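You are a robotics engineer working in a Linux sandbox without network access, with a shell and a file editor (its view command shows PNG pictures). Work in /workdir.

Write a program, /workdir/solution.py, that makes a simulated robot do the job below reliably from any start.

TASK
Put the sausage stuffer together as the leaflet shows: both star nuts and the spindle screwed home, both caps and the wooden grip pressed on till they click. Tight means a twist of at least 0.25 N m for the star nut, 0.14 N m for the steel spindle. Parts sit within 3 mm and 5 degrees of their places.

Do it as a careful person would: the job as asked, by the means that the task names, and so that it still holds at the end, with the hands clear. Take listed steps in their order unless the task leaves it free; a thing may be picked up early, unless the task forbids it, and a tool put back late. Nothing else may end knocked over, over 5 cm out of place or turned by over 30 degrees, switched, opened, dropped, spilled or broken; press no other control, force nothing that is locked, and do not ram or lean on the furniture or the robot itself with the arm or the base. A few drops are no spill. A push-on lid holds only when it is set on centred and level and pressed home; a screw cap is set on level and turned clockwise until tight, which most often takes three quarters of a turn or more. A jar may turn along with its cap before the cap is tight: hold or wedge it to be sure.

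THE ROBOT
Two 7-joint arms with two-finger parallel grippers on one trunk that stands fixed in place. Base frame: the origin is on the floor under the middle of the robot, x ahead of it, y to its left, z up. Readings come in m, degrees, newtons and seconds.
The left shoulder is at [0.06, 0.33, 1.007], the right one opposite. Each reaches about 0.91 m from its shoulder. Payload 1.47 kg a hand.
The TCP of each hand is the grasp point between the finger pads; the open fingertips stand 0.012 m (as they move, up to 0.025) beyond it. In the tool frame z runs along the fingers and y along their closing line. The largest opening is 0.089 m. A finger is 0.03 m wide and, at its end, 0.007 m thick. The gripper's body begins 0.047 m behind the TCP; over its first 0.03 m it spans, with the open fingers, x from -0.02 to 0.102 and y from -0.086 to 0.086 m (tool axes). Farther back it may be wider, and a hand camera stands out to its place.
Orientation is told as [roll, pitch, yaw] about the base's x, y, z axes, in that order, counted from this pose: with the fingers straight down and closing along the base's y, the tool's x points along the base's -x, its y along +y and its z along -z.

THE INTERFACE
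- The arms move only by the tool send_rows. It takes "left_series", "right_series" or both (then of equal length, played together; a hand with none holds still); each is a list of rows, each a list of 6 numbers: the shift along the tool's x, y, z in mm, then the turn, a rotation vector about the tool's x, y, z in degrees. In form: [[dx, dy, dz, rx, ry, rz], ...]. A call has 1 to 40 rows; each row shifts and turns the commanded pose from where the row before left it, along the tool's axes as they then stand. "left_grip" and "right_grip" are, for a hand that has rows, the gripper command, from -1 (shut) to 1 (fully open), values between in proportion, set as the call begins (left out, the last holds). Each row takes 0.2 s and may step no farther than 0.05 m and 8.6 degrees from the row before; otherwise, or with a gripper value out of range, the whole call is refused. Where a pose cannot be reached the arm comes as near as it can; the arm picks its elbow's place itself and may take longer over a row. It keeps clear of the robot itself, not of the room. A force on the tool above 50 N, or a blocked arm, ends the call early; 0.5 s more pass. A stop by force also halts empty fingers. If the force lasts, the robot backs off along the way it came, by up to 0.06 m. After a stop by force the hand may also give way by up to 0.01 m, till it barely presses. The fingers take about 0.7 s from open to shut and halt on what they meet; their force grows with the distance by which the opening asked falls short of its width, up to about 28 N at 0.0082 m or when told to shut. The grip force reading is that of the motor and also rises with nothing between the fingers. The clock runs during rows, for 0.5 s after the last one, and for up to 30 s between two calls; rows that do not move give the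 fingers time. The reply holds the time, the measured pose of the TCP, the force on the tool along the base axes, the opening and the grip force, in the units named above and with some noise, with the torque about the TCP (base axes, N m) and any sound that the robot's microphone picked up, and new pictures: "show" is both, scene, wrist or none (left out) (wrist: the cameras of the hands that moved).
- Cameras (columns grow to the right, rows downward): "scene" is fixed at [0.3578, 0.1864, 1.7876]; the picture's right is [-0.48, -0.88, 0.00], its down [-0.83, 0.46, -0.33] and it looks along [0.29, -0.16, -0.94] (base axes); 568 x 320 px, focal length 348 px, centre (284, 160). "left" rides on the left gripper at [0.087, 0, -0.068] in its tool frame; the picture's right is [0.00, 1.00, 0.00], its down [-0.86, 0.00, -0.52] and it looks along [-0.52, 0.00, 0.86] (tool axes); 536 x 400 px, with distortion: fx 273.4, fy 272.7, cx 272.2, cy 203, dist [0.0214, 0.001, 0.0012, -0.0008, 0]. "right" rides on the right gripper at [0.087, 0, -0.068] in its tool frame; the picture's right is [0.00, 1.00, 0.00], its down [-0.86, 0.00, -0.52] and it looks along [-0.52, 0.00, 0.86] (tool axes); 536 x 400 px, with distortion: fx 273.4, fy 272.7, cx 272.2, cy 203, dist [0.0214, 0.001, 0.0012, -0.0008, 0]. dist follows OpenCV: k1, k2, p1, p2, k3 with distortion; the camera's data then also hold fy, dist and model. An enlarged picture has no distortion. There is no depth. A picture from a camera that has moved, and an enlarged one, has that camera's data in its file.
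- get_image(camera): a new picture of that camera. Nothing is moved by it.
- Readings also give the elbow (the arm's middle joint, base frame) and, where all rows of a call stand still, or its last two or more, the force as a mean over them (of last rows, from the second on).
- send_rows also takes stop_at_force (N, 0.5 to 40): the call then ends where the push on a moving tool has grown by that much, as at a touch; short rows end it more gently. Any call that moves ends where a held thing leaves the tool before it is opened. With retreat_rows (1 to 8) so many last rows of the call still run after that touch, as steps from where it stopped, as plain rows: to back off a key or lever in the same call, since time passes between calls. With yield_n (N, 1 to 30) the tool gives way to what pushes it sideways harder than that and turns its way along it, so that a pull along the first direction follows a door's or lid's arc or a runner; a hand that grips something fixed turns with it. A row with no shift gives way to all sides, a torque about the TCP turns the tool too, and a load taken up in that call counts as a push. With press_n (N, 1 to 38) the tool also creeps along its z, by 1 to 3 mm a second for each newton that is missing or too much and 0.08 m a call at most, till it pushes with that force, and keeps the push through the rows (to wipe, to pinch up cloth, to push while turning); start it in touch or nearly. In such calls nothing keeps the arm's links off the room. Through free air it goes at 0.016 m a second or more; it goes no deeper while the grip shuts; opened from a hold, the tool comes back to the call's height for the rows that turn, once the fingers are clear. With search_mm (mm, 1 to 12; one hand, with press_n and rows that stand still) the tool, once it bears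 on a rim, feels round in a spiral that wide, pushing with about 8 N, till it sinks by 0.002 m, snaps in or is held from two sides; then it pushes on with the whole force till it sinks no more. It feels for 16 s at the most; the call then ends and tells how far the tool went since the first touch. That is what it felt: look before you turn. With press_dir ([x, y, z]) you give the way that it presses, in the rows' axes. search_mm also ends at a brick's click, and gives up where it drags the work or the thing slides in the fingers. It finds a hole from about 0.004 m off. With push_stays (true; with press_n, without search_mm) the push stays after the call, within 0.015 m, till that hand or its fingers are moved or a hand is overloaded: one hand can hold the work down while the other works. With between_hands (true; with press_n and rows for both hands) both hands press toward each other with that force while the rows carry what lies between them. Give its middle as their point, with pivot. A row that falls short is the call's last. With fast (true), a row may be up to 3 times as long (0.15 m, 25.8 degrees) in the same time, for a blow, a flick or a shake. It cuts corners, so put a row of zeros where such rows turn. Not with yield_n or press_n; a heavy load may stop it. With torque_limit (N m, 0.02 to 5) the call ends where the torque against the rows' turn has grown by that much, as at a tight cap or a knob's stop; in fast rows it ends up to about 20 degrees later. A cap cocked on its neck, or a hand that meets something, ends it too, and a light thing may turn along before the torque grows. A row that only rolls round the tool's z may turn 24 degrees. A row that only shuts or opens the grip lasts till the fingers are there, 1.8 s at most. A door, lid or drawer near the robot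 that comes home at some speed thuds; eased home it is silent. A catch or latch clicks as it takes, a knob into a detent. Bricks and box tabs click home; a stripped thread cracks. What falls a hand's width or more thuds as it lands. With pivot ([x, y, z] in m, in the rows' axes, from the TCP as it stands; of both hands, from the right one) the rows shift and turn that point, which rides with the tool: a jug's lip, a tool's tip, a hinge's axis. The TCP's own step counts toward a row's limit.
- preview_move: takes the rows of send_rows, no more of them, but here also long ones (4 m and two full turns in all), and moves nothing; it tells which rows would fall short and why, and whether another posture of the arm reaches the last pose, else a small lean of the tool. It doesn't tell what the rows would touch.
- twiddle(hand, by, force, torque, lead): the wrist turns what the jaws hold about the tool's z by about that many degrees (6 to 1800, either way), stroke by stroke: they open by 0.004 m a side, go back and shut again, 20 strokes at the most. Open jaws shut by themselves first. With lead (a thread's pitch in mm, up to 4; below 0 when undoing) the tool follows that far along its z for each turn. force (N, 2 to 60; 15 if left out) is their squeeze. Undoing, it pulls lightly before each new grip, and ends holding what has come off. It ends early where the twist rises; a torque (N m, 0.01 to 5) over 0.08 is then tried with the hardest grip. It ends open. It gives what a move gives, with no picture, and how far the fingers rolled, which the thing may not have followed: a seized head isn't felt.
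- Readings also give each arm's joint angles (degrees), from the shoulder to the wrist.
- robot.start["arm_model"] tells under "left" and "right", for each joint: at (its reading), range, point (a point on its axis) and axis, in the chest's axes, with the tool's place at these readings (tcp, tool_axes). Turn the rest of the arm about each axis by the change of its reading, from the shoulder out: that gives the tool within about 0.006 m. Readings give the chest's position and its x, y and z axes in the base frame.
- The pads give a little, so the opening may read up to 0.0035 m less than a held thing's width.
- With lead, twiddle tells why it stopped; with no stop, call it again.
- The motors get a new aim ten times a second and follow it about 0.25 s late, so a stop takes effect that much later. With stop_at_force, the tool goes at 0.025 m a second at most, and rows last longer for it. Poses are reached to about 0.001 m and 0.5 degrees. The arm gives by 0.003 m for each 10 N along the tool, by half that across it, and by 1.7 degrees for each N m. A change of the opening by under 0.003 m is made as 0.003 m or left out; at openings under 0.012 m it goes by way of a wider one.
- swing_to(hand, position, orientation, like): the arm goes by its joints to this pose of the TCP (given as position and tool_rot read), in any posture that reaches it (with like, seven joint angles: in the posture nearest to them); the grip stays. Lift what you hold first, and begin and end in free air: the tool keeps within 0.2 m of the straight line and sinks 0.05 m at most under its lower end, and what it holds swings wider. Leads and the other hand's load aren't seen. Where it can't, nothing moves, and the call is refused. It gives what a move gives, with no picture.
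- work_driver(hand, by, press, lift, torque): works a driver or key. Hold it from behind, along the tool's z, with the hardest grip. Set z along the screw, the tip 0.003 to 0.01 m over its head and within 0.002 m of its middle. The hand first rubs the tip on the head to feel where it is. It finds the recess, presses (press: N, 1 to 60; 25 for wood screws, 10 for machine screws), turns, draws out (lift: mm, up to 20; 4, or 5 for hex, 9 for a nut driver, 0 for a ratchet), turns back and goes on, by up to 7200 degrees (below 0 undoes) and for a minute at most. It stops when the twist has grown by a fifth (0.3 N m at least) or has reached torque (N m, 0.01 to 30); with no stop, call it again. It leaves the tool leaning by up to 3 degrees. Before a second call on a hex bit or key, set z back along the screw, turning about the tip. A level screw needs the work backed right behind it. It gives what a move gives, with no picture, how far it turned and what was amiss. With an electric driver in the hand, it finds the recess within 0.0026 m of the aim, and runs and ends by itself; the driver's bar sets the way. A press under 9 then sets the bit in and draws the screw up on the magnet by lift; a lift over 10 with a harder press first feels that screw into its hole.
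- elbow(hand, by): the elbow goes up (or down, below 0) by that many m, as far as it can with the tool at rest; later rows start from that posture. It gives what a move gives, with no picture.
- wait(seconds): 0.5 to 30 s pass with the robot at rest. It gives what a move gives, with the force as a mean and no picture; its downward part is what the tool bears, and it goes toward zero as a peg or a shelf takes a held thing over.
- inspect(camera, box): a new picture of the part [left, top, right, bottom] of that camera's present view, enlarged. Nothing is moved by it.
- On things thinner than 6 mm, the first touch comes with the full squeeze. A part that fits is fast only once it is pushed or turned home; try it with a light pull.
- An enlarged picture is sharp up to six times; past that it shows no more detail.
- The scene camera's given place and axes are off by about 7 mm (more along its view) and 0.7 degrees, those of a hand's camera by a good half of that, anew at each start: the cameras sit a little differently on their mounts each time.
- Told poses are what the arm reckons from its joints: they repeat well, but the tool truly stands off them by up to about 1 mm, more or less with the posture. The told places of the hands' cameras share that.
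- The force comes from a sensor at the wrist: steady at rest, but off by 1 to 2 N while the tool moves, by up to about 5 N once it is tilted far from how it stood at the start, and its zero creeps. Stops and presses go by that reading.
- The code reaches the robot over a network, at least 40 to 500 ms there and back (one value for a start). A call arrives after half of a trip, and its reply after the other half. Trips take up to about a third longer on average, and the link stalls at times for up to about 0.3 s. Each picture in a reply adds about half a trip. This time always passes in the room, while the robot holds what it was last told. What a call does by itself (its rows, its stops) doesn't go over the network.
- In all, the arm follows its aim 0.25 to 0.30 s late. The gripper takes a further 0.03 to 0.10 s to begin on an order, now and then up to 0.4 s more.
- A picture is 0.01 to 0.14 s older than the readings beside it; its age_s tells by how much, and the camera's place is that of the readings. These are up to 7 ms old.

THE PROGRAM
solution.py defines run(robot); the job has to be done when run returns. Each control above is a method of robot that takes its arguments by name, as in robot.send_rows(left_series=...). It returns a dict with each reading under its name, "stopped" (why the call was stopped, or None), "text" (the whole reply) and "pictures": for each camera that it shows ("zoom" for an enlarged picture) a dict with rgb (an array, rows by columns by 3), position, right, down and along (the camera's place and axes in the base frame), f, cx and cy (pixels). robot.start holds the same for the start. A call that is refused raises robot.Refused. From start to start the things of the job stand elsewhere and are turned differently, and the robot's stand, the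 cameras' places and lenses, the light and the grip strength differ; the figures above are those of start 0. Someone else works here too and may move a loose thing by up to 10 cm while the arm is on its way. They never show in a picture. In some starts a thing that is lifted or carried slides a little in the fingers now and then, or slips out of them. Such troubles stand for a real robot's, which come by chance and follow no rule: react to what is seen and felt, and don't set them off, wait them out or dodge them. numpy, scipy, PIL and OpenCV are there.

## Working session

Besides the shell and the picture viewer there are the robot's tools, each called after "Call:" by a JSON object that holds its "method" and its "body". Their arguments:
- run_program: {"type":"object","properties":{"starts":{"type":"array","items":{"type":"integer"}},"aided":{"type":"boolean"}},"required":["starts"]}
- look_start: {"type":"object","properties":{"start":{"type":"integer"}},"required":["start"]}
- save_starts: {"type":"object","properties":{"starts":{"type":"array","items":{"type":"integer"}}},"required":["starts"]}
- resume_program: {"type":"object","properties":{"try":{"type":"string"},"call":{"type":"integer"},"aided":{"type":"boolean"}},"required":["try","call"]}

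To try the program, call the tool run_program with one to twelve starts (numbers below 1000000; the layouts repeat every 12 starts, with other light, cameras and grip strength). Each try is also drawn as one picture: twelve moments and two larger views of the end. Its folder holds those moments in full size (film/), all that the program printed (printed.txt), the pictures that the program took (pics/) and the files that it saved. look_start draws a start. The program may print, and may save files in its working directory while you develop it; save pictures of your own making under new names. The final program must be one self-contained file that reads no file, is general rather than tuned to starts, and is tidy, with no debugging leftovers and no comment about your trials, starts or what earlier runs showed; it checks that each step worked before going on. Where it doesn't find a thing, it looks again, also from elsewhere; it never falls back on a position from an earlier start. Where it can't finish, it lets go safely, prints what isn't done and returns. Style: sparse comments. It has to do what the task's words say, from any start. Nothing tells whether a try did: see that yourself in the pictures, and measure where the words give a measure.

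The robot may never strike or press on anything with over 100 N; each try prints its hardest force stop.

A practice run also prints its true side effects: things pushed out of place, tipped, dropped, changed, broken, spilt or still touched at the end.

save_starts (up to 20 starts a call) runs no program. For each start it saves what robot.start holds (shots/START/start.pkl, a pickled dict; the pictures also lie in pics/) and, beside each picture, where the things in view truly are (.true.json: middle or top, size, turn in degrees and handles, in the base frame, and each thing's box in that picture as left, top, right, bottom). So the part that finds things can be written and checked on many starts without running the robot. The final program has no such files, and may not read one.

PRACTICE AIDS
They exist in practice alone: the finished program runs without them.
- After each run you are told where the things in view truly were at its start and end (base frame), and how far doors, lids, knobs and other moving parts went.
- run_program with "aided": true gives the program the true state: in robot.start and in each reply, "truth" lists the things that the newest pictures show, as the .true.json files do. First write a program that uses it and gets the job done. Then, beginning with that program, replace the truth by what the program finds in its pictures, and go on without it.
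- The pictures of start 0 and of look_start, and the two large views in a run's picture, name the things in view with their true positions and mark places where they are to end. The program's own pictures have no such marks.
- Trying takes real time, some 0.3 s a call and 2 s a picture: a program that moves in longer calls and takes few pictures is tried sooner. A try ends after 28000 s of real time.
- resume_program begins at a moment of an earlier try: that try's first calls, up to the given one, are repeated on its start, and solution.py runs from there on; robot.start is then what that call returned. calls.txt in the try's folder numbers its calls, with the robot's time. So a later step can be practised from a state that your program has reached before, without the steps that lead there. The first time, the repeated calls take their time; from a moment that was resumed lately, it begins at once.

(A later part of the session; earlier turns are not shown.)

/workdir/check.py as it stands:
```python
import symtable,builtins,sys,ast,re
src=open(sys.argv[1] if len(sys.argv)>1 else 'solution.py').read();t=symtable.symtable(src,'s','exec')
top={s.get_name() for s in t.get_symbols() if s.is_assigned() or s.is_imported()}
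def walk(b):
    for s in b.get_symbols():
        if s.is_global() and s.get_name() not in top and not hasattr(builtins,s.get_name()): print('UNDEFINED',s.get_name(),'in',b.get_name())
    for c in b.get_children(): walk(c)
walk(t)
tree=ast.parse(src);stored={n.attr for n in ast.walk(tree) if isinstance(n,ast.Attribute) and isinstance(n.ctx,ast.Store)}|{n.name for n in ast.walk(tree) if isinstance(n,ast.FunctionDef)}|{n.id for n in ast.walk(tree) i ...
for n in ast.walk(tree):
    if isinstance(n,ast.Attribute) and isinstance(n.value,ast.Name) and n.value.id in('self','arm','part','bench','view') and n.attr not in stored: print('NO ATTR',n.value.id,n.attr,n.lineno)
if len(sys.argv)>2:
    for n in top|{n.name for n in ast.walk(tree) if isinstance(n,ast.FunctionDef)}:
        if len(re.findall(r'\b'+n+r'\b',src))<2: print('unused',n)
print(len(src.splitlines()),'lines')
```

```bash
cd /workdir; cat src/b_solids.py src/c_parts.py; cat exp/dev.py build.py
```

```text
# ---------------------------------------------------------------- solids

def spread(count):
    count = max(int(np.ceil(count)), 1)
    return (np.arange(count) + 0.5) / count


def lattice(*ranges):
    return np.stack(np.meshgrid(*ranges, indexing="ij"), -1).reshape(-1, len(ranges))


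def rows_of(*columns):
    return np.concatenate([c.reshape(-1, 3) for c in np.broadcast_arrays(*columns)], 1)


class Solid:
    """An outline in mm, counter-clockwise. Edge rows hold a point, its tangent and both faces' normals."""

    def __init__(self, outline, colour, at=(0, 0, 0), hole=()):
        self.colour, self.at = colour, mm(*at)
        loops = [np.array(loop) * MM for loop in (outline, hole) if len(loop)]
        last, self.a, self.b = (np.concatenate([np.roll(loop, k, 0) for loop in loops]) for k in (1, 0, -1))
        self.along = unit(self.b - self.a)
        self.before, self.out = (v[:, ::-1] * [1, -1] for v in (unit(self.a - last), self.along))
        self.corner = angle(self.before, self.out) > 39


class Lathe(Solid):
    def sweep(self, degrees, rz):
        return level(degrees)[:, None] * rz[..., :1] + Z * rz[..., 1:]

    def sample(self, step):
        creases, contours, skin = [], [], []
        sides = spread(72) * 360
        for i, (a, b, out) in enumerate(zip(self.a, self.b, self.out)):
            line = a + (b - a) * spread(norm(b - a) / step)[:, None]
            if a[0] > 0:
                ring = spread(max(2 * np.pi * a[0] / step, 16)) * 360
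                (creases if self.corner[i] else contours).append(rows_of(
                    self.sweep(ring, a), level(ring + 90)[:, None],
                    self.sweep(ring, self.before[i]), self.sweep(ring, out)))
            if out[0] > 0.2:
                contours.append(rows_of(self.sweep(sides, line), self.sweep(sides, self.along[i]),
                                        self.sweep(sides - 2.5, out), self.sweep(sides + 2.5, out)))
            for point in line[line[:, 0] > 0]:
                ring = spread(2 * np.pi * point[0] / step) * 360
                skin.append(rows_of(self.sweep(ring, point), self.sweep(ring, out)))
        return creases, contours, skin

    def blocks(self, start, way):
        (r0, z0), (r1, z1) = self.a.T, self.b.T
        flat = z0 == z1
        z, dz = start[:, 2:], way[:, 2:] + 1e-12
        pp, pd, dd = (np.sum(u[:, :2] * v[:, :2], 1)[:, None] for u, v in ((start, start), (start, way), (way, way)))
        t = (z0[flat] - z) / dz
        rr = pp + 2 * t * pd + t * t * dd
        hit = ((t > 0) & (t < 1) & ((rr - r0[flat] ** 2) * (rr - r1[flat] ** 2) < 0)).any(1)
        r0, z0, r1, z1 = r0[~flat], z0[~flat], r1[~flat], z1[~flat]
        slope = (r1 - r0) / (z1 - z0)
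        r, dr = r0 + slope * (z - z0), slope * dz
        a, b = dd - dr * dr + 1e-15, pd - r * dr
        root = b * b - a * (pp - r * r)
        for sign in (-1, 1):
            t = (sign * np.sqrt(np.abs(root)) - b) / a
            hit |= ((root > 0) & (t > 0) & (t < 1) & ((z + t * dz - z0) * (z + t * dz - z1) < 0)).any(1)
        return hit


class Prism(Solid):
    def __init__(self, outline, low, high, colour, **where):
        super().__init__(outline, colour, **where)
        self.low, self.high = low * MM, high * MM

    def covers(self, points):
        (x0, y0), (x1, y1), x, y = self.a.T, self.b.T, points[:, :1], points[:, 1:2]
        return (((y0 > y) != (y1 > y)) & (x < x0 + (y - y0) * (x1 - x0) / (y1 - y0 + 1e-15))).sum(1) % 2 == 1

    def sample(self, step):
        creases, contours, skin = [], [], []
        ups = Z * (self.low + (self.high - self.low) * spread((self.high - self.low) / step))[:, None]
        sides = (np.c_[v, np.zeros(len(v))] for v in (self.a, self.b, self.along, self.out, self.before))
        for corner, a, b, along, out, before in zip(self.corner, *sides):
            line = a + (b - a) * spread(norm(b - a) / step)[:, None]
            creases += [rows_of(line + Z * self.low, along, out, -Z), rows_of(line + Z * self.high, along, out, Z)]
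            (creases if corner else contours).append(rows_of(a + ups, Z, before, out))
            skin.append(rows_of(line[:, None] + ups, out))
        spans = (lo + (hi - lo) * spread((hi - lo) / step) for lo, hi in zip(self.a.min(0), self.a.max(0)))
        face = np.stack(np.meshgrid(*spans, [0.0]), -1).reshape(-1, 3)
        face = face[self.covers(face)]
        return creases, contours, skin + [rows_of(face + Z * self.low, -Z), rows_of(face + Z * self.high, Z)]

    def blocks(self, start, way):
        side = self.b - self.a
        dx, dy = self.a[:, 0] - start[:, :1], self.a[:, 1] - start[:, 1:2]
        cross = way[:, :1] * side[:, 1] - way[:, 1:2] * side[:, 0] + 1e-15
        t = (dx * side[:, 1] - dy * side[:, 0]) / cross
        s = (dx * way[:, 1:2] - dy * way[:, :1]) / cross
        z = start[:, 2:] + t * way[:, 2:]
        hit = ((t > 0) & (t < 1) & (s >= 0) & (s <= 1) & (z > self.low) & (z < self.high)).any(1)
        for height in (self.low, self.high):
            t = (height - start[:, 2]) / (way[:, 2] + 1e-12)
            hit |= (t > 0) & (t < 1) & self.covers(start + way * t[:, None])
        return hit


def block(x, y, z, colour):
    (x0, x1), (y0, y1) = sorted(x), sorted(y)
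    return Prism([(x0, y0), (x1, y0), (x1, y1), (x0, y1)], *z, colour)


def pin(x, y, radius, low, high, tip, taper, colour="steel"):
    return Lathe([(0, low), (radius, low), (radius, high - taper), (tip, high), (0, high)], colour, at=(x, y, 0))


class Shape:
    def __init__(self, solids, step=1.5):
        self.solids, self.step = solids, step * MM
        edges, sharp, skin, colours = [], [], [], []
        for solid in solids:
            creases, contours, faces = solid.sample(self.step)
            for rows, store in ((creases + contours, edges), (faces, skin)):
                rows = np.concatenate(rows)
                rows[:, :3] += solid.at
                store.append(rows.reshape(len(rows), -1, 3))
            sharp.append(np.arange(len(edges[-1])) < sum(map(len, creases)))
            colours += [solid.colour] * len(skin[-1])
        self.edges, self.sharp, self.skin = map(np.concatenate, (edges, sharp, skin))
        self.colours = np.array(colours)
        self.dense = points = np.r_[self.edges[self.sharp, 0], self.skin[:, 0]]
        self.cloud = points[np.unique(np.floor(points / (3 * MM)), axis=0, return_index=True)[1]]
        self.middle = (points.min(0) + points.max(0)) / 2
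        self.radius = norm(points - self.middle).max()
        cones = dot(self.skin[:, 0] - self.middle, self.skin[:, 1])
        self.centroid = self.middle + 0.75 * cones @ (self.skin[:, 0] - self.middle) / cones.sum()

    def hides(self, points, eye):
        hidden = np.zeros(len(points), bool)
        way = eye - points
        near = norm(np.cross(self.middle - points, unit(way))) < self.radius
        if near.any():
            for solid in self.solids:
                hidden[near] |= solid.blocks(points[near] - solid.at, way[near])
        return hidden

    def outline(self, eye):
        way = eye - self.edges[:, 0]
        one, other = (dot(way, self.edges[:, k]) > 0 for k in (2, 3))
        return np.flatnonzero((one != other) | (self.sharp & one))


class Wire:
    """Straight edges alone, for fitting to a silhouette."""

    def __init__(self, lines):
        ends = np.array(lines) * MM
        self.edges = np.concatenate([rows_of(a + (b - a) * spread(20)[:, None], unit(b - a), Z, Z)
                                     for a, b in ends]).reshape(-1, 4, 3)
        self.middle = ends.mean((0, 1))

    def hides(self, points, eye):
        return np.zeros(len(points), bool)

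    def outline(self, eye):
        return np.arange(len(self.edges))


# ---------------------------------------------------------------- the parts, in mm from the middle of their feet

BASE = Shape([block((-109.8, 109.8), (-67.8, 67.8), (4, 15.7), "green"), block((-90, 90), (-50, 50), (0, 4), "green"),
              Lathe([(44, 16), (49, 16), (49, 23), (45.2, 23), (44, 21)], "green"),
              *[pin(x, 0, 3.9, 16, 169, 2.9, 3) for x in (-80, 80)],
              *[pin(x, -52.5, 3, 16, 40, 2, 2) for x in (-26, 26)]])
CANISTER = Shape([Lathe([(0, 0), (42.6, 0), (42.6, 100), (41.5, 100), (40, 97), (40, 3), (0, 3)], "steel"),
                  Lathe([(0, 50), (39.9, 50), (39.9, 59), (0, 59)], "pink"),
                  block((-21, 21), (-49.7, -41.5), (8, 48), "steel"), block((-21, 21), (-56.7, -49.7), (8, 11), "steel"),
                  *[block((s * 19, s * 21), (-54.5, -49.7), (11, 48), "steel") for s in (-1, 1)],
                  *[block((s * 12.5, s * 21), (-56.7, -54.5), (11, 48), "steel") for s in (-1, 1)],
                  *[block((-5, 5), (42, 60.5), z, "steel") for z in ((40.5, 46.3), (90.6, 95.8))],
                  block((-7.7, 7.7), (60.5, 78), (39, 99.7), "black")])
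NOZZLE = Shape([Prism([(16.7, -14), (16.7, 14), (14, 16.7), (-14, 16.7), (-16.7, 14), (-16.7, -14), (-14, -16.7),
                       (14, -16.7)], 0, 3, "white"), Lathe([(0, 3), (11, 3), (8, 87), (0, 87)], "white")], 1.0)
PISTON = Shape([Lathe([(0, 0), (38, 0), (39.25, 2), (39.25, 12), (0, 12)], "steel"),
                Lathe([(0, 12), (39.2, 12), (38, 14), (14, 14), (14, 36), (9.4, 36), (7.4, 34), (7.4, 18), (0, 18)], "white"),
                pin(27, 0, 2.5, 14, 23, 1.5, 2)], 1.2)
VENT_CAP = Shape([pin(0, 0, 7, 0, 26, 5.5, 2, "yellow")], 0.7)
TUBE = Shape([Lathe([(4.5, 1.5), (5.75, 0), (9, 0), (9, 130), (5.75, 130), (4.5, 128.5)], "steel")], 1.0)
CROSSBAR = Shape([block((-97, 97), (-15, 15), (0, 13.8), "green"),
                  Lathe([(6.5, 14), (13, 14), (13, 32), (8, 32), (6.5, 30.5)], "yellow"),
                  *[Lathe([(0, 13.8), (4.45, 13.8), (4.45, 13.9), (0, 13.9)], "steel", at=(x, 0, 0)) for x in (-80, 80)]], 1.2)
NUT = Shape([Prism([level(a)[:2] * (17.8 + 2.2 * level(6 * a)[0]) for a in np.arange(48) * 7.5], 7, 20, "black"),
             Lathe([(0, 0), (9, 0), (9, 7), (0, 7)], "black"),
             Lathe([(0, 20), (4.36, 20), (4.36, 20.1), (0, 20.1)], "black")], 1.0)
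SPINDLE = Shape([Lathe([(0, 0), (4.4, 0), (5.8, 2), (5.8, 74.8), (15.55, 74.8), (15.55, 87.8), (0, 87.8)], "steel"),
                 block((-5, 5), (-5, 5), (87.8, 98.5), "steel"), block((-3.5, 3.5), (-3.5, 3.5), (100.2, 100.3), "steel"),
                 pin(0, 0, 3.1, 100.3, 110, 2, 2)], 0.8)
WHEEL = Shape([Lathe([(34, 2.5), (36, 0.5), (43, 0.5), (45, 2.5), (45, 10), (43, 12), (36, 12), (34, 10)], "black"),
               *[block(*sides[::order], z, "black") for s in (-1, 1) for order in (1, -1)
                 for *sides, z in (((s * 13.4, s * 34), (-3.85, 3.85), (2.3, 9.8)),)],
               Prism([(-13.4, -13.4), (13.4, -13.4), (13.4, 13.4), (-13.4, 13.4)], 0, 12, "black",
                     hole=[(-5.5, -5.5), (-5.5, 5.5), (5.5, 5.5), (5.5, -5.5)]),
               pin(39.4, 0, 3, 12, 26, 2, 2)], 1.0)
GRIP = Shape([Lathe([(0, 0), (8.45, 0), (8.4, 15.7), (10.45, 28), (9.5, 36), (5, 40), (0, 40)], "wood")], 0.8)
RED_CAP = Shape([Lathe([(0, 0), (11, 0), (11, 15), (6, 17.2), (0, 18)], "red")], 0.7)
BOARD = Shape([block((-154.5, 154.5), (-114.5, 114.5), (0, 8), "blue")], 4.0)
PEGS = Shape([Lathe([(6.55, 8), (10.6, 8), (10.6, 38), (6.55, 38)], "blue", at=(115, 50, 0)),
              *[pin(x, -80, 2.5, 8, 17, 2, 1, "blue") for x in (65, 125)]])
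CRADLE = Shape([block((-115, -95), (35, 42), (8, 16), "blue")])
FINGER_EDGES = Wire([np.multiply(line, [1, s, 1]) for s in (-1, 1) for line in (
    [(16.64, 51.0, -4.06), (16.68, 51.0, 7.94)], [(16.68, 50.2, 9.34), (16.68, 46.8, 9.34)],
    [(11.04, 44.4, 10.86), (-10.96, 44.4, 10.94)], [(-13.97, 44.3, 8.05), (-14.07, 44.3, -20.95)])])


def advance(width):
    """How far, in mm, the fingers have moved forward from fully open."""
    return np.sqrt(55 ** 2 - (width / 2 - 8.99) ** 2) - 42.04


@lru_cache(None)
def finger_shape(width):
    a, h = advance(width), width / 2
    boxes = [(13.88, h - 0.04, h + 1.17, a - 25, a + 10.91), (16.65, h + 1.17, h + 6.85, a - 26, a + 9.62),
             (8.66, h + 6.85, h + 13.8, a - 36, a + 1)]
    return Shape([block((-x, x), (s * y0, s * y1), z, "black") for x, y0, y1, *z in boxes for s in (-1, 1)])


def hand_boxes(narrow, wide):
    """The boxes (box, axis, low and high) that the hand takes up at all openings between two widths in mm."""
    back, ahead = sorted((advance(narrow), advance(wide)))
    near, far = narrow / 2, wide / 2
    side = np.array([[(-16.7, 16.7), (near, far + 7), (back - 26, ahead + 10.5)],
                     [(-9, 9), (near + 7, far + 14), (back - 36, ahead + 1)],
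                     [(-21, 21), (near + 1, far + 23), (back - 45, ahead - 26)],
                     [(-22, 22), (0, max(far + 44, 66)), (-90, ahead - 46)]])
    body = [[(-27, 27), (-55, 55), (-80, -44)], [(-41, 41), (-56, 56), (-180, -77)], [(-61, 0), (-22, 22), (-128, -75)],
            [(73, 115), (-17, 17), (-101, -59)], [(30, 93), (-9, 9), (-138, -77)], [(-50, 50), (-50, 50), (-270, -150)]]
    return np.concatenate([side, side[..., ::-1] * [[-1], [-1], [0]] + side * [[0], [0], [1]], body]) * MM


@lru_cache(None)
def hand_points(narrow, wide):
    points = []
    for box in hand_boxes(narrow, wide):
        step = 4 * MM + max(-box[2, 1], 0) / 8
        grid = lattice(*(np.linspace(low, high, int((high - low) / step) + 2) for low, high in box))
        points.append(grid[(grid[:, :2] == box[:2, 0]).any(1) | (grid == box[:, 1]).any(1)])
    return np.concatenate(points)


class Grasps:
    """Tool poses, in a part's frame, that pinch it at a point (mm): by closing line, lean, depth and side offset."""

    def __init__(self, point, width, depths, closings=range(0, 360, 15), leans=range(0, 121, 15), offsets=(0, 7),
                 room=5, cost=0.0):
        self.width, self.opening = width, min(width + 2 * room, 88.8)
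        self.round = len(closings) >= 24
        leans, offsets = (np.unique([values, np.negative(values)]) for values in (leans, offsets))
        ways = lattice(leans, depths, offsets)
        tools = [turn(Y, lean) @ shift(mm(offset, 0, depth - 11 - advance(width))) for lean, depth, offset in ways]
        self.poses = np.concatenate([frame(-Z, level(closing), mm(*point)) @ tools for closing in closings])
        self.costs = np.tile(cost + (ways[:, 2] / 11) ** 2 + np.abs(ways[:, 1] / depths[0] - 1), len(closings))


Thread = namedtuple("Thread", "length pitch torque")


class Part:
    """A part: how it looks and can lie (tilts in degrees), where it is gripped, and its seats on its host.

    It enters its seat from `entry` mm above; then it is left, pressed till it clicks, or screwed to a torque."""

    def __init__(self, name, shape, colour, folds, tilts=(0,), grasps=(), host=None, seats=(), entry=0, key=None,
                 clicks=False, thread=None, first_turn=0, bias=0.0, propped=()):
        self.name, self.shape, self.colour, self.folds = name, shape, colour, folds
        self.grasps, self.host, self.seats, self.entry = grasps, host, np.array(seats), entry * MM
        self.key = key and (Shape(shape.solids[-key[0]:], 0.7), key[1])
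        self.clicks, self.thread, self.first_turn, self.bias = clicks, thread, first_turn, bias
        self.rests, self.tilts = tilts, tilts + propped
        self.parent = self.place = None
        self.fast = False

    @property
    def pose(self):
        return self.parent.pose @ self.place if self.parent else self.place

    @property
    def root(self):
        return self.parent.root if self.parent else self


def spun(count, *points, axes=np.eye(4)):
    return [shift(mm(*point)) @ axes @ turn(Z, 360 * k / count) for point in points for k in range(count)]


def make_parts():
    """The parts in the leaflet's order."""
    base = Part("base", BASE, "green", 1, key=(2, 2))
    across = [side * a + half for a in (25, 40, 55) for side in (-1, 1) for half in (0, 180)]
    canister = Part("canister", CANISTER, "pink", 1, (0,), [Grasps((0, 0, 85), 85.2, (18, 13), across, range(0, 46, 5), (0,))],
                    base, spun(1, (0, 0, 16)), 18)
    nozzle = Part("nozzle", NOZZLE, "white", 4, (95.7, 0),
                  [Grasps((0, 0, z), 22.2 - z / 14, (9, 6), leans=range(30, 151, 15), cost=z / 30 - 1) for z in (30, 42)]
                  + [Grasps((0, 0, 1.5), 33.4, (9, 5), range(0, 360, 90), range(90, 151, 15), (0, 5), 6, cost=1.5)],
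                  canister, spun(4, (0, -50.6, 28), axes=turn(X, 90)), 38, propped=(90,))
    piston = Part("piston", PISTON, "white", 1, (0,), [Grasps((0, 0, 28), 28, (10, 7), leans=range(0, 51, 10))],
                  canister, spun(24, (0, 0, 70)), 30, key=(1, 90), bias=3.0)
    vent_cap = Part("vent cap", VENT_CAP, "yellow", 0, (0, 90), [Grasps((0, 0, 16), 14, (10, 6), offsets=(0, 5, 8))],
                    piston, spun(24, (27, 0, 14)), 9, clicks=True)
    tubes = [Part("tube", TUBE, "steel", 0, (0, 90), [Grasps((0, 0, 108), 18, (15, 7), offsets=(0,))],
                  base, spun(24, (-80, 0, 16), (80, 0, 16)), 153) for _ in range(2)]
    crossbar = Part("crossbar", CROSSBAR, "green", 2, (0,),
                    [Grasps((0, 0, 8), 30, (6,), (90, 270), range(0, 41, 10)),
                     Grasps((0, 0, 25), 26, (9, 6, 4), leans=range(0, 51, 10), cost=0.5)], base, spun(2, (0, 0, 146)), 23)
    nuts = [Part("star nut", NUT, "black", 6, (0,), [Grasps((0, 0, 14), 40, (10, 7), leans=range(0, 51, 10), room=4)],
                 base, spun(24, (-80, 0, 160), (80, 0, 160)), 9, thread=Thread(7 * MM, 1.2 * MM, 0.25), first_turn=60)
            for _ in range(2)]
    spindle = Part("spindle", SPINDLE, "steel", 4, (82.1,), [Grasps((0, 0, 81.3), 32, (10, 6), room=8)],
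                   crossbar, spun(24, (0, 0, -42.8)), 75, thread=Thread(10 * MM, 1.75 * MM, 0.14), propped=(0,))
    wheel = Part("handwheel", WHEEL, "black", 1, (0,), [Grasps((39.4, 0, 20), 6, (6, 4), leans=range(0, 41, 10))],
                 spindle, spun(4, (0, 0, 87.8)), 22.2, key=(1, 4))
    grip = Part("wooden grip", GRIP, "wood", 0, (0, 86), [Grasps((0, 0, 27), 20.9, (14, 8))],
                wheel, spun(24, (39.4, 0, 12)), 14, clicks=True)
    red_cap = Part("red cap", RED_CAP, "red", 0, (0, 90), [Grasps((0, 0, 9), 22, (7, 5), leans=range(0, 101, 10), offsets=(0, 6, 10))],
                   spindle, spun(24, (0, 0, 100.3)), 10, clicks=True)
    return [base, canister, nozzle, vent_cap, piston, *tubes, crossbar, *nuts, spindle, wheel, red_cap, grip]



# ---- development harness (not part of the final program)
import pickle, time, traceback
np.set_printoptions(precision=1, suppress=True, linewidth=220, legacy='1.25')
OUT = open('out.txt', 'w'); RAW = open('raw.txt', 'w'); T0 = time.time()
NAMES = dict(base='stuffer base', canister='filled canister', piston='white piston', crossbar='green crossbar', handwheel='black handwheel', nozzle='white nozzle', nut='star nut', tube='spacer tube', spindle='steel spindle', red='red wheel cap', vent='yellow vent cap', grip='wooden grip')
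def P(*a): print(*a, file=OUT, flush=True)
class Spy:
    def __init__(s, r, n=0): s.r, s.n, s.start, s.Refused, s.truth, s.last = r, n, r.start, r.Refused, [], None
    def __getattr__(s, k):
        def f(**kw):
            s.n += 1
            rep = getattr(s.r, k)(**kw); s.last = rep
            if rep.get('truth'): s.truth = rep['truth'] + [u for u in s.truth if not any(u['name'] == w['name'] and (u['name'] not in ('star nut', 'spacer tube') or norm(np.subtract(u['centre'], w['centre'])) < .015) for w in rep['truth'])][:40]
            if k not in ('inspect', 'get_image'):
                a = JOB.active.side if JOB.active else 'left'
                o = {q.replace(a + '_', ''): (len(v) if 'series' in q else np.round(v, 2).tolist() if not isinstance(v, (str, bool)) else v) for q, v in kw.items()}
                print(s.n, k, o, f"t{rep['clock']:.0f}", np.array(rep[a + '_position']) * 1e3, 'F', np.array(rep[a + '_force']), 'Mz', rep[a + '_torque'][2], 'w', round(rep[a + '_gripper_width'] * 1e3, 1), 'g', rep[a + '_grasp_force'], (rep['stopped'] or '').split(';')[0].replace('stopped in ', '').replace('the force on the tool changed by as much as was asked', 'TOUCH'), {q: v for q, v in rep.items() if not q.startswith(('left', 'right', 'chest', 'stopped')) and q not in ('clock', 'stopped', 'text', 'pictures', 'truth')} or '', file=RAW, flush=True)
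            return rep
        return f
def err(part, T, least=0):
    c = apply(T, part.shape.middle); name = next(v for k, v in NAMES.items() if k in part.name)
    us = [u for u in JOB.robot.truth if u['name'] == name]
    if not us: return ''
    u = min(us, key=lambda u: norm(c - u['centre']))
    if norm(c - u['centre']) < least * MM: return ''
    return f"err {(c - u['centre']) * 1e3} tilt {angle(T[:3, 2], Z):.1f}/{u['tilt']} yaw {heading(T[:3, 0]):.1f}/{u['yaw']:.0f}"
SUP = [0]; CHK = [0, None]; _refine = refine
def refine(*a, **k):
    r = _refine(*a, **k); SUP[0] = r[0]; CHK[:] = max(CHK, r, key=first); return r
REC = [0]; DONE = []
def state(): return dict(places=[(p.parent is not None, p.place) for p in JOB.parts], arms=[(a.side, a.mount, a.aim, a.tool, a.width, a.held and JOB.parts.index(a.held), a.hold) for a in JOB.arms], q=JOB.active and JOB.active.q, fast=[p.fast for p in JOB.parts], more=[(a.mount_support, a.held_width, a.room) for a in JOB.arms], done=list(DONE), active=JOB.active and JOB.active.side, surveys=JOB.surveys, n=JOB.robot.n)
def record(tag, part, views, before):
    REC[0] += 1
    pickle.dump(dict(part=JOB.parts.index(part), before=before, after=state(), truth=JOB.robot.truth, views=[(dict(rgb=v.rgb, f=v.f, cx=v.centre[0] + .5, cy=v.centre[1] + .5), v.camera, v.screens[0][1], v.w) for v in views]), open(f'r{REC[0]:03d}_{tag}.pkl', 'wb'))
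    return f'r{REC[0]}'
def checkpoint(name, **more):
    b = JOB.bench
    pickle.dump(dict(state(), bench={k: v for k, v in vars(b).items() if k not in ('parts', 'places')}, **more), open(f'ck{JOB.robot.n}.pkl', 'wb')); P(f'== ck {JOB.robot.n} {name} [{time.time() - T0:.0f}s]')
def wrap(cls, name):
    def deco(f):
        old = getattr(cls, name); setattr(cls, name, lambda *a, **k: f(old, *a, **k))
    return deco
LASTV = []; ALLV = []
@wrap(Arm, 'view_of')
def _(old, a, *x):
    v = old(a, *x); v.w = a.width; LASTV[:] = [v]; ALLV[:] = [None] * len(ALLV[:-3]) + ALLV[-3:] + [v]; return v
@wrap(Arm, 'calibrate')
def _(old, a, *x):
    r = old(a, *x); d = inv(MOUNT) @ a.mount; P('mount', a.side, d[:3, 3] * 1e3, rotvec(d) * 1e3, f'{SUP[0]:.2f}'); return r
@wrap(Bench, 'update')
def _(old, b, views):
    s = state(); r = old(b, views); P('survey', record('survey', JOB.parts[0], views, s), 'missing', [p.name for p in JOB.parts if p.place is None], 'off', [(p.name, e) for p in JOB.parts if not p.parent and p.place is not None for e in [err(p, p.pose, 4)] if e]); return r
@wrap(Job, 'measure')
def _(old, j, part, views, *x, **k):
    s, T = state(), part.pose
    try: return old(j, part, views, *x, **k)
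    finally: P('  see', part.name, record('see', part, views, s), f'{SUP[0]:.2f}', (part.pose - T)[:3, 3] * 1e3, err(part, part.pose))
@wrap(Job, 'measure_hold')
def _(old, j, arm, *x, **k):
    s, H, part = state(), arm.hold, arm.held; CHK[0] = 0
    try: return old(j, arm, *x, **k)
    finally: P('  hold', record('hold', part, LASTV, s), f'{CHK[0]:.2f} w{arm.width * 1e3:.1f}', (apply(arm.hold, part.shape.middle) - apply(H, part.shape.middle)) * 1e3, np.degrees(rotvec(arm.hold @ inv(H))), err(part, arm.tool @ arm.hold))
@wrap(Job, 'check')
def _(old, j, arm, part, *x, **k):
    s, r, n = state(), None, len(ALLV)
    CHK[:] = 0, part.pose; T = part.pose
    try: r = old(j, arm, part, *x, **k); return r
    finally: P(' over', part.name, record('over', part, ALLV[n:], s), f'views {len(ALLV) - n} sup {CHK[0]:.2f} dz {(CHK[1][2, 3] - T[2, 3]) * 1e3:.1f}', err(part, part.pose))
@wrap(Job, 'pick')
def _(old, j, part, m):
    if m.arm: P(' pick', part.name, m.arm.side, f'cost {m.cost:.1f} tilt {angle((part.pose @ m.grasp)[:3, 2], -Z):.0f} call {j.robot.n}')
    return old(j, part, m)
@wrap(Job, 'insert')
def _(old, j, arm, part, seat):
    checkpoint('insert ' + part.name, insert=[seat]); return old(j, arm, part, seat)
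@wrap(Job, 'lower')
def _(old, j, arm, T, *x):
    n = j.robot.n
    try: return old(j, arm, T, *x)
    finally: P(' lower calls', n, j.robot.n - n, 'off', (arm.tool @ arm.hold - T)[:3, 3] * 1e3)
for _n in ('press', 'holds_fast', 'screw', 'tighten', 'push_home', 'set_down', 'let_go'):
    @wrap(Job, _n)
    def _(old, j, *x, _n=_n):
        n = j.robot.n; r = old(j, *x); j.robot.n > n and P(' ' + _n, n, j.robot.n - n, '' if r is None else r); return r
@wrap(Job, 'fit')
def _(old, j, part):
    if j.parts.index(part) in DONE: return
    checkpoint('fit ' + part.name)
    if part.name == UNTIL: raise SystemError('until')
    try: old(j, part)
    except (Trouble, j.robot.Refused) as e:
        P('TROUBLE', e, where(e)); checkpoint('trouble', trouble=1); TROUBLES.append(e)
        if len(TROUBLES) > MOST: raise SystemError('troubles')
        raise
    DONE.append(j.parts.index(part))
TROUBLES = []
PATHS = []
@wrap(Arm, 'run')
def _(old, a, path, *x, **k):
    q, T = a.q, a.aim
    r = old(a, path, *x, **k)
    if len(path) > 3:
        PATHS.append((a.side, q, T, np.array(path), a.q, a.tool))
        if not r and not alike(a.tool, path[-1], 6, 3): P(' SHORT', a.robot.n, gap(a.tool, path[-1]), np.degrees(a.q), a.robot.last['text'][:200])
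    return r
@wrap(Arm, 'swing')
def _(old, a, *x):
    n = a.robot.n; old(a, *x); P(' swing', a.side, n, a.robot.n - n, alike(a.tool, x[0], 5, 3))
def where(e): return ' < '.join(f'{f.name}:{f.lineno}' for f in traceback.extract_tb(e.__traceback__)[::-1] if f.name not in ('_', '<lambda>'))
def run(robot):
    global JOB
    JOB = None; spy = Spy(robot); JOB = j = Job(spy)
    try:
        if RESUME:
            d = pickle.load(open(RESUME, 'rb')); spy.n = d['n']; j.bench = Bench(d['bench']['origin'], j.parts); vars(j.bench).update(d['bench']); j.surveys = d['surveys']
            for p, (fitted, T) in zip(j.parts, d['places']): p.parent, p.place = p.host if fitted else None, T
            j.arms = [a for a in j.arms if a.side in [x[0] for x in d['arms']]]
            for a, (side, a.mount, a.aim, was, _, held, a.hold) in zip(j.arms, d['arms']):
                a.aim = a.tool @ inv(was) @ a.aim
                a.held = held and j.parts[held]
                if side == d['active']: j.active = a
            DONE[:] = d['done']
            for p, p.fast in zip(j.parts, d['fast']): pass
            for a, (a.mount_support, a.held_width, a.room) in zip(j.arms, d['more']): pass
            if 'prepare' in globals(): prepare(j)
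            if 'trial' in globals(): return trial(j, d.get('insert'))
            if d.get('insert'): j.insert(j.active, j.active.held, *d['insert'])
            if d.get('trouble'): j.let_go(); j.survey()
        left = j.assemble(); P('LEFT', [p.name for p in left]); print('left', [p.name for p in left])
    except Exception as e:
        P(repr(e), where(e)); checkpoint('crash')
    pickle.dump(PATHS, open('paths.pkl', 'wb'))
    if 'PREVIEW' in globals(): P(robot.preview_move(left_series=[[0,0,0,0,0,5]]), robot.preview_move(left_series=[[0,0,0,0,0,5],[0,0,0,0,0,340]]))
    P(f'end call {spy.n} [{time.time() - T0:.0f}s]')
"""build.py [final] [until=NAME] [resume=RUN:CALL] [trial=FILE]"""
import sys,glob,os
o=dict((a.split('=')+[1])[:2] for a in sys.argv[1:])
s=''.join(open(f).read().strip('\n')+'\n\n\n' for f in sorted(glob.glob('/workdir/src/*.py'))).rstrip()+'\n'
if 'final' not in o:
    r=o.get('resume') and glob.glob('/workdir/runs/%s*/**/ck%s.pkl'%tuple(o['resume'].split(':')),recursive=True)[0]
    s+=f"\nUNTIL={o.get('until')!r};RESUME={r!r};JOB=None;MOST={o.get('most',4)}\n"+open('/workdir/exp/dev.py').read()+(open(o['trial']).read() if 'trial' in o else '')
open('/workdir/solution.py','w').write(s);os.system(r'python3 /workdir/check.py /workdir/solution.py | grep -v "UNDEFINED trial\|UNDEFINED prepare"')
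```

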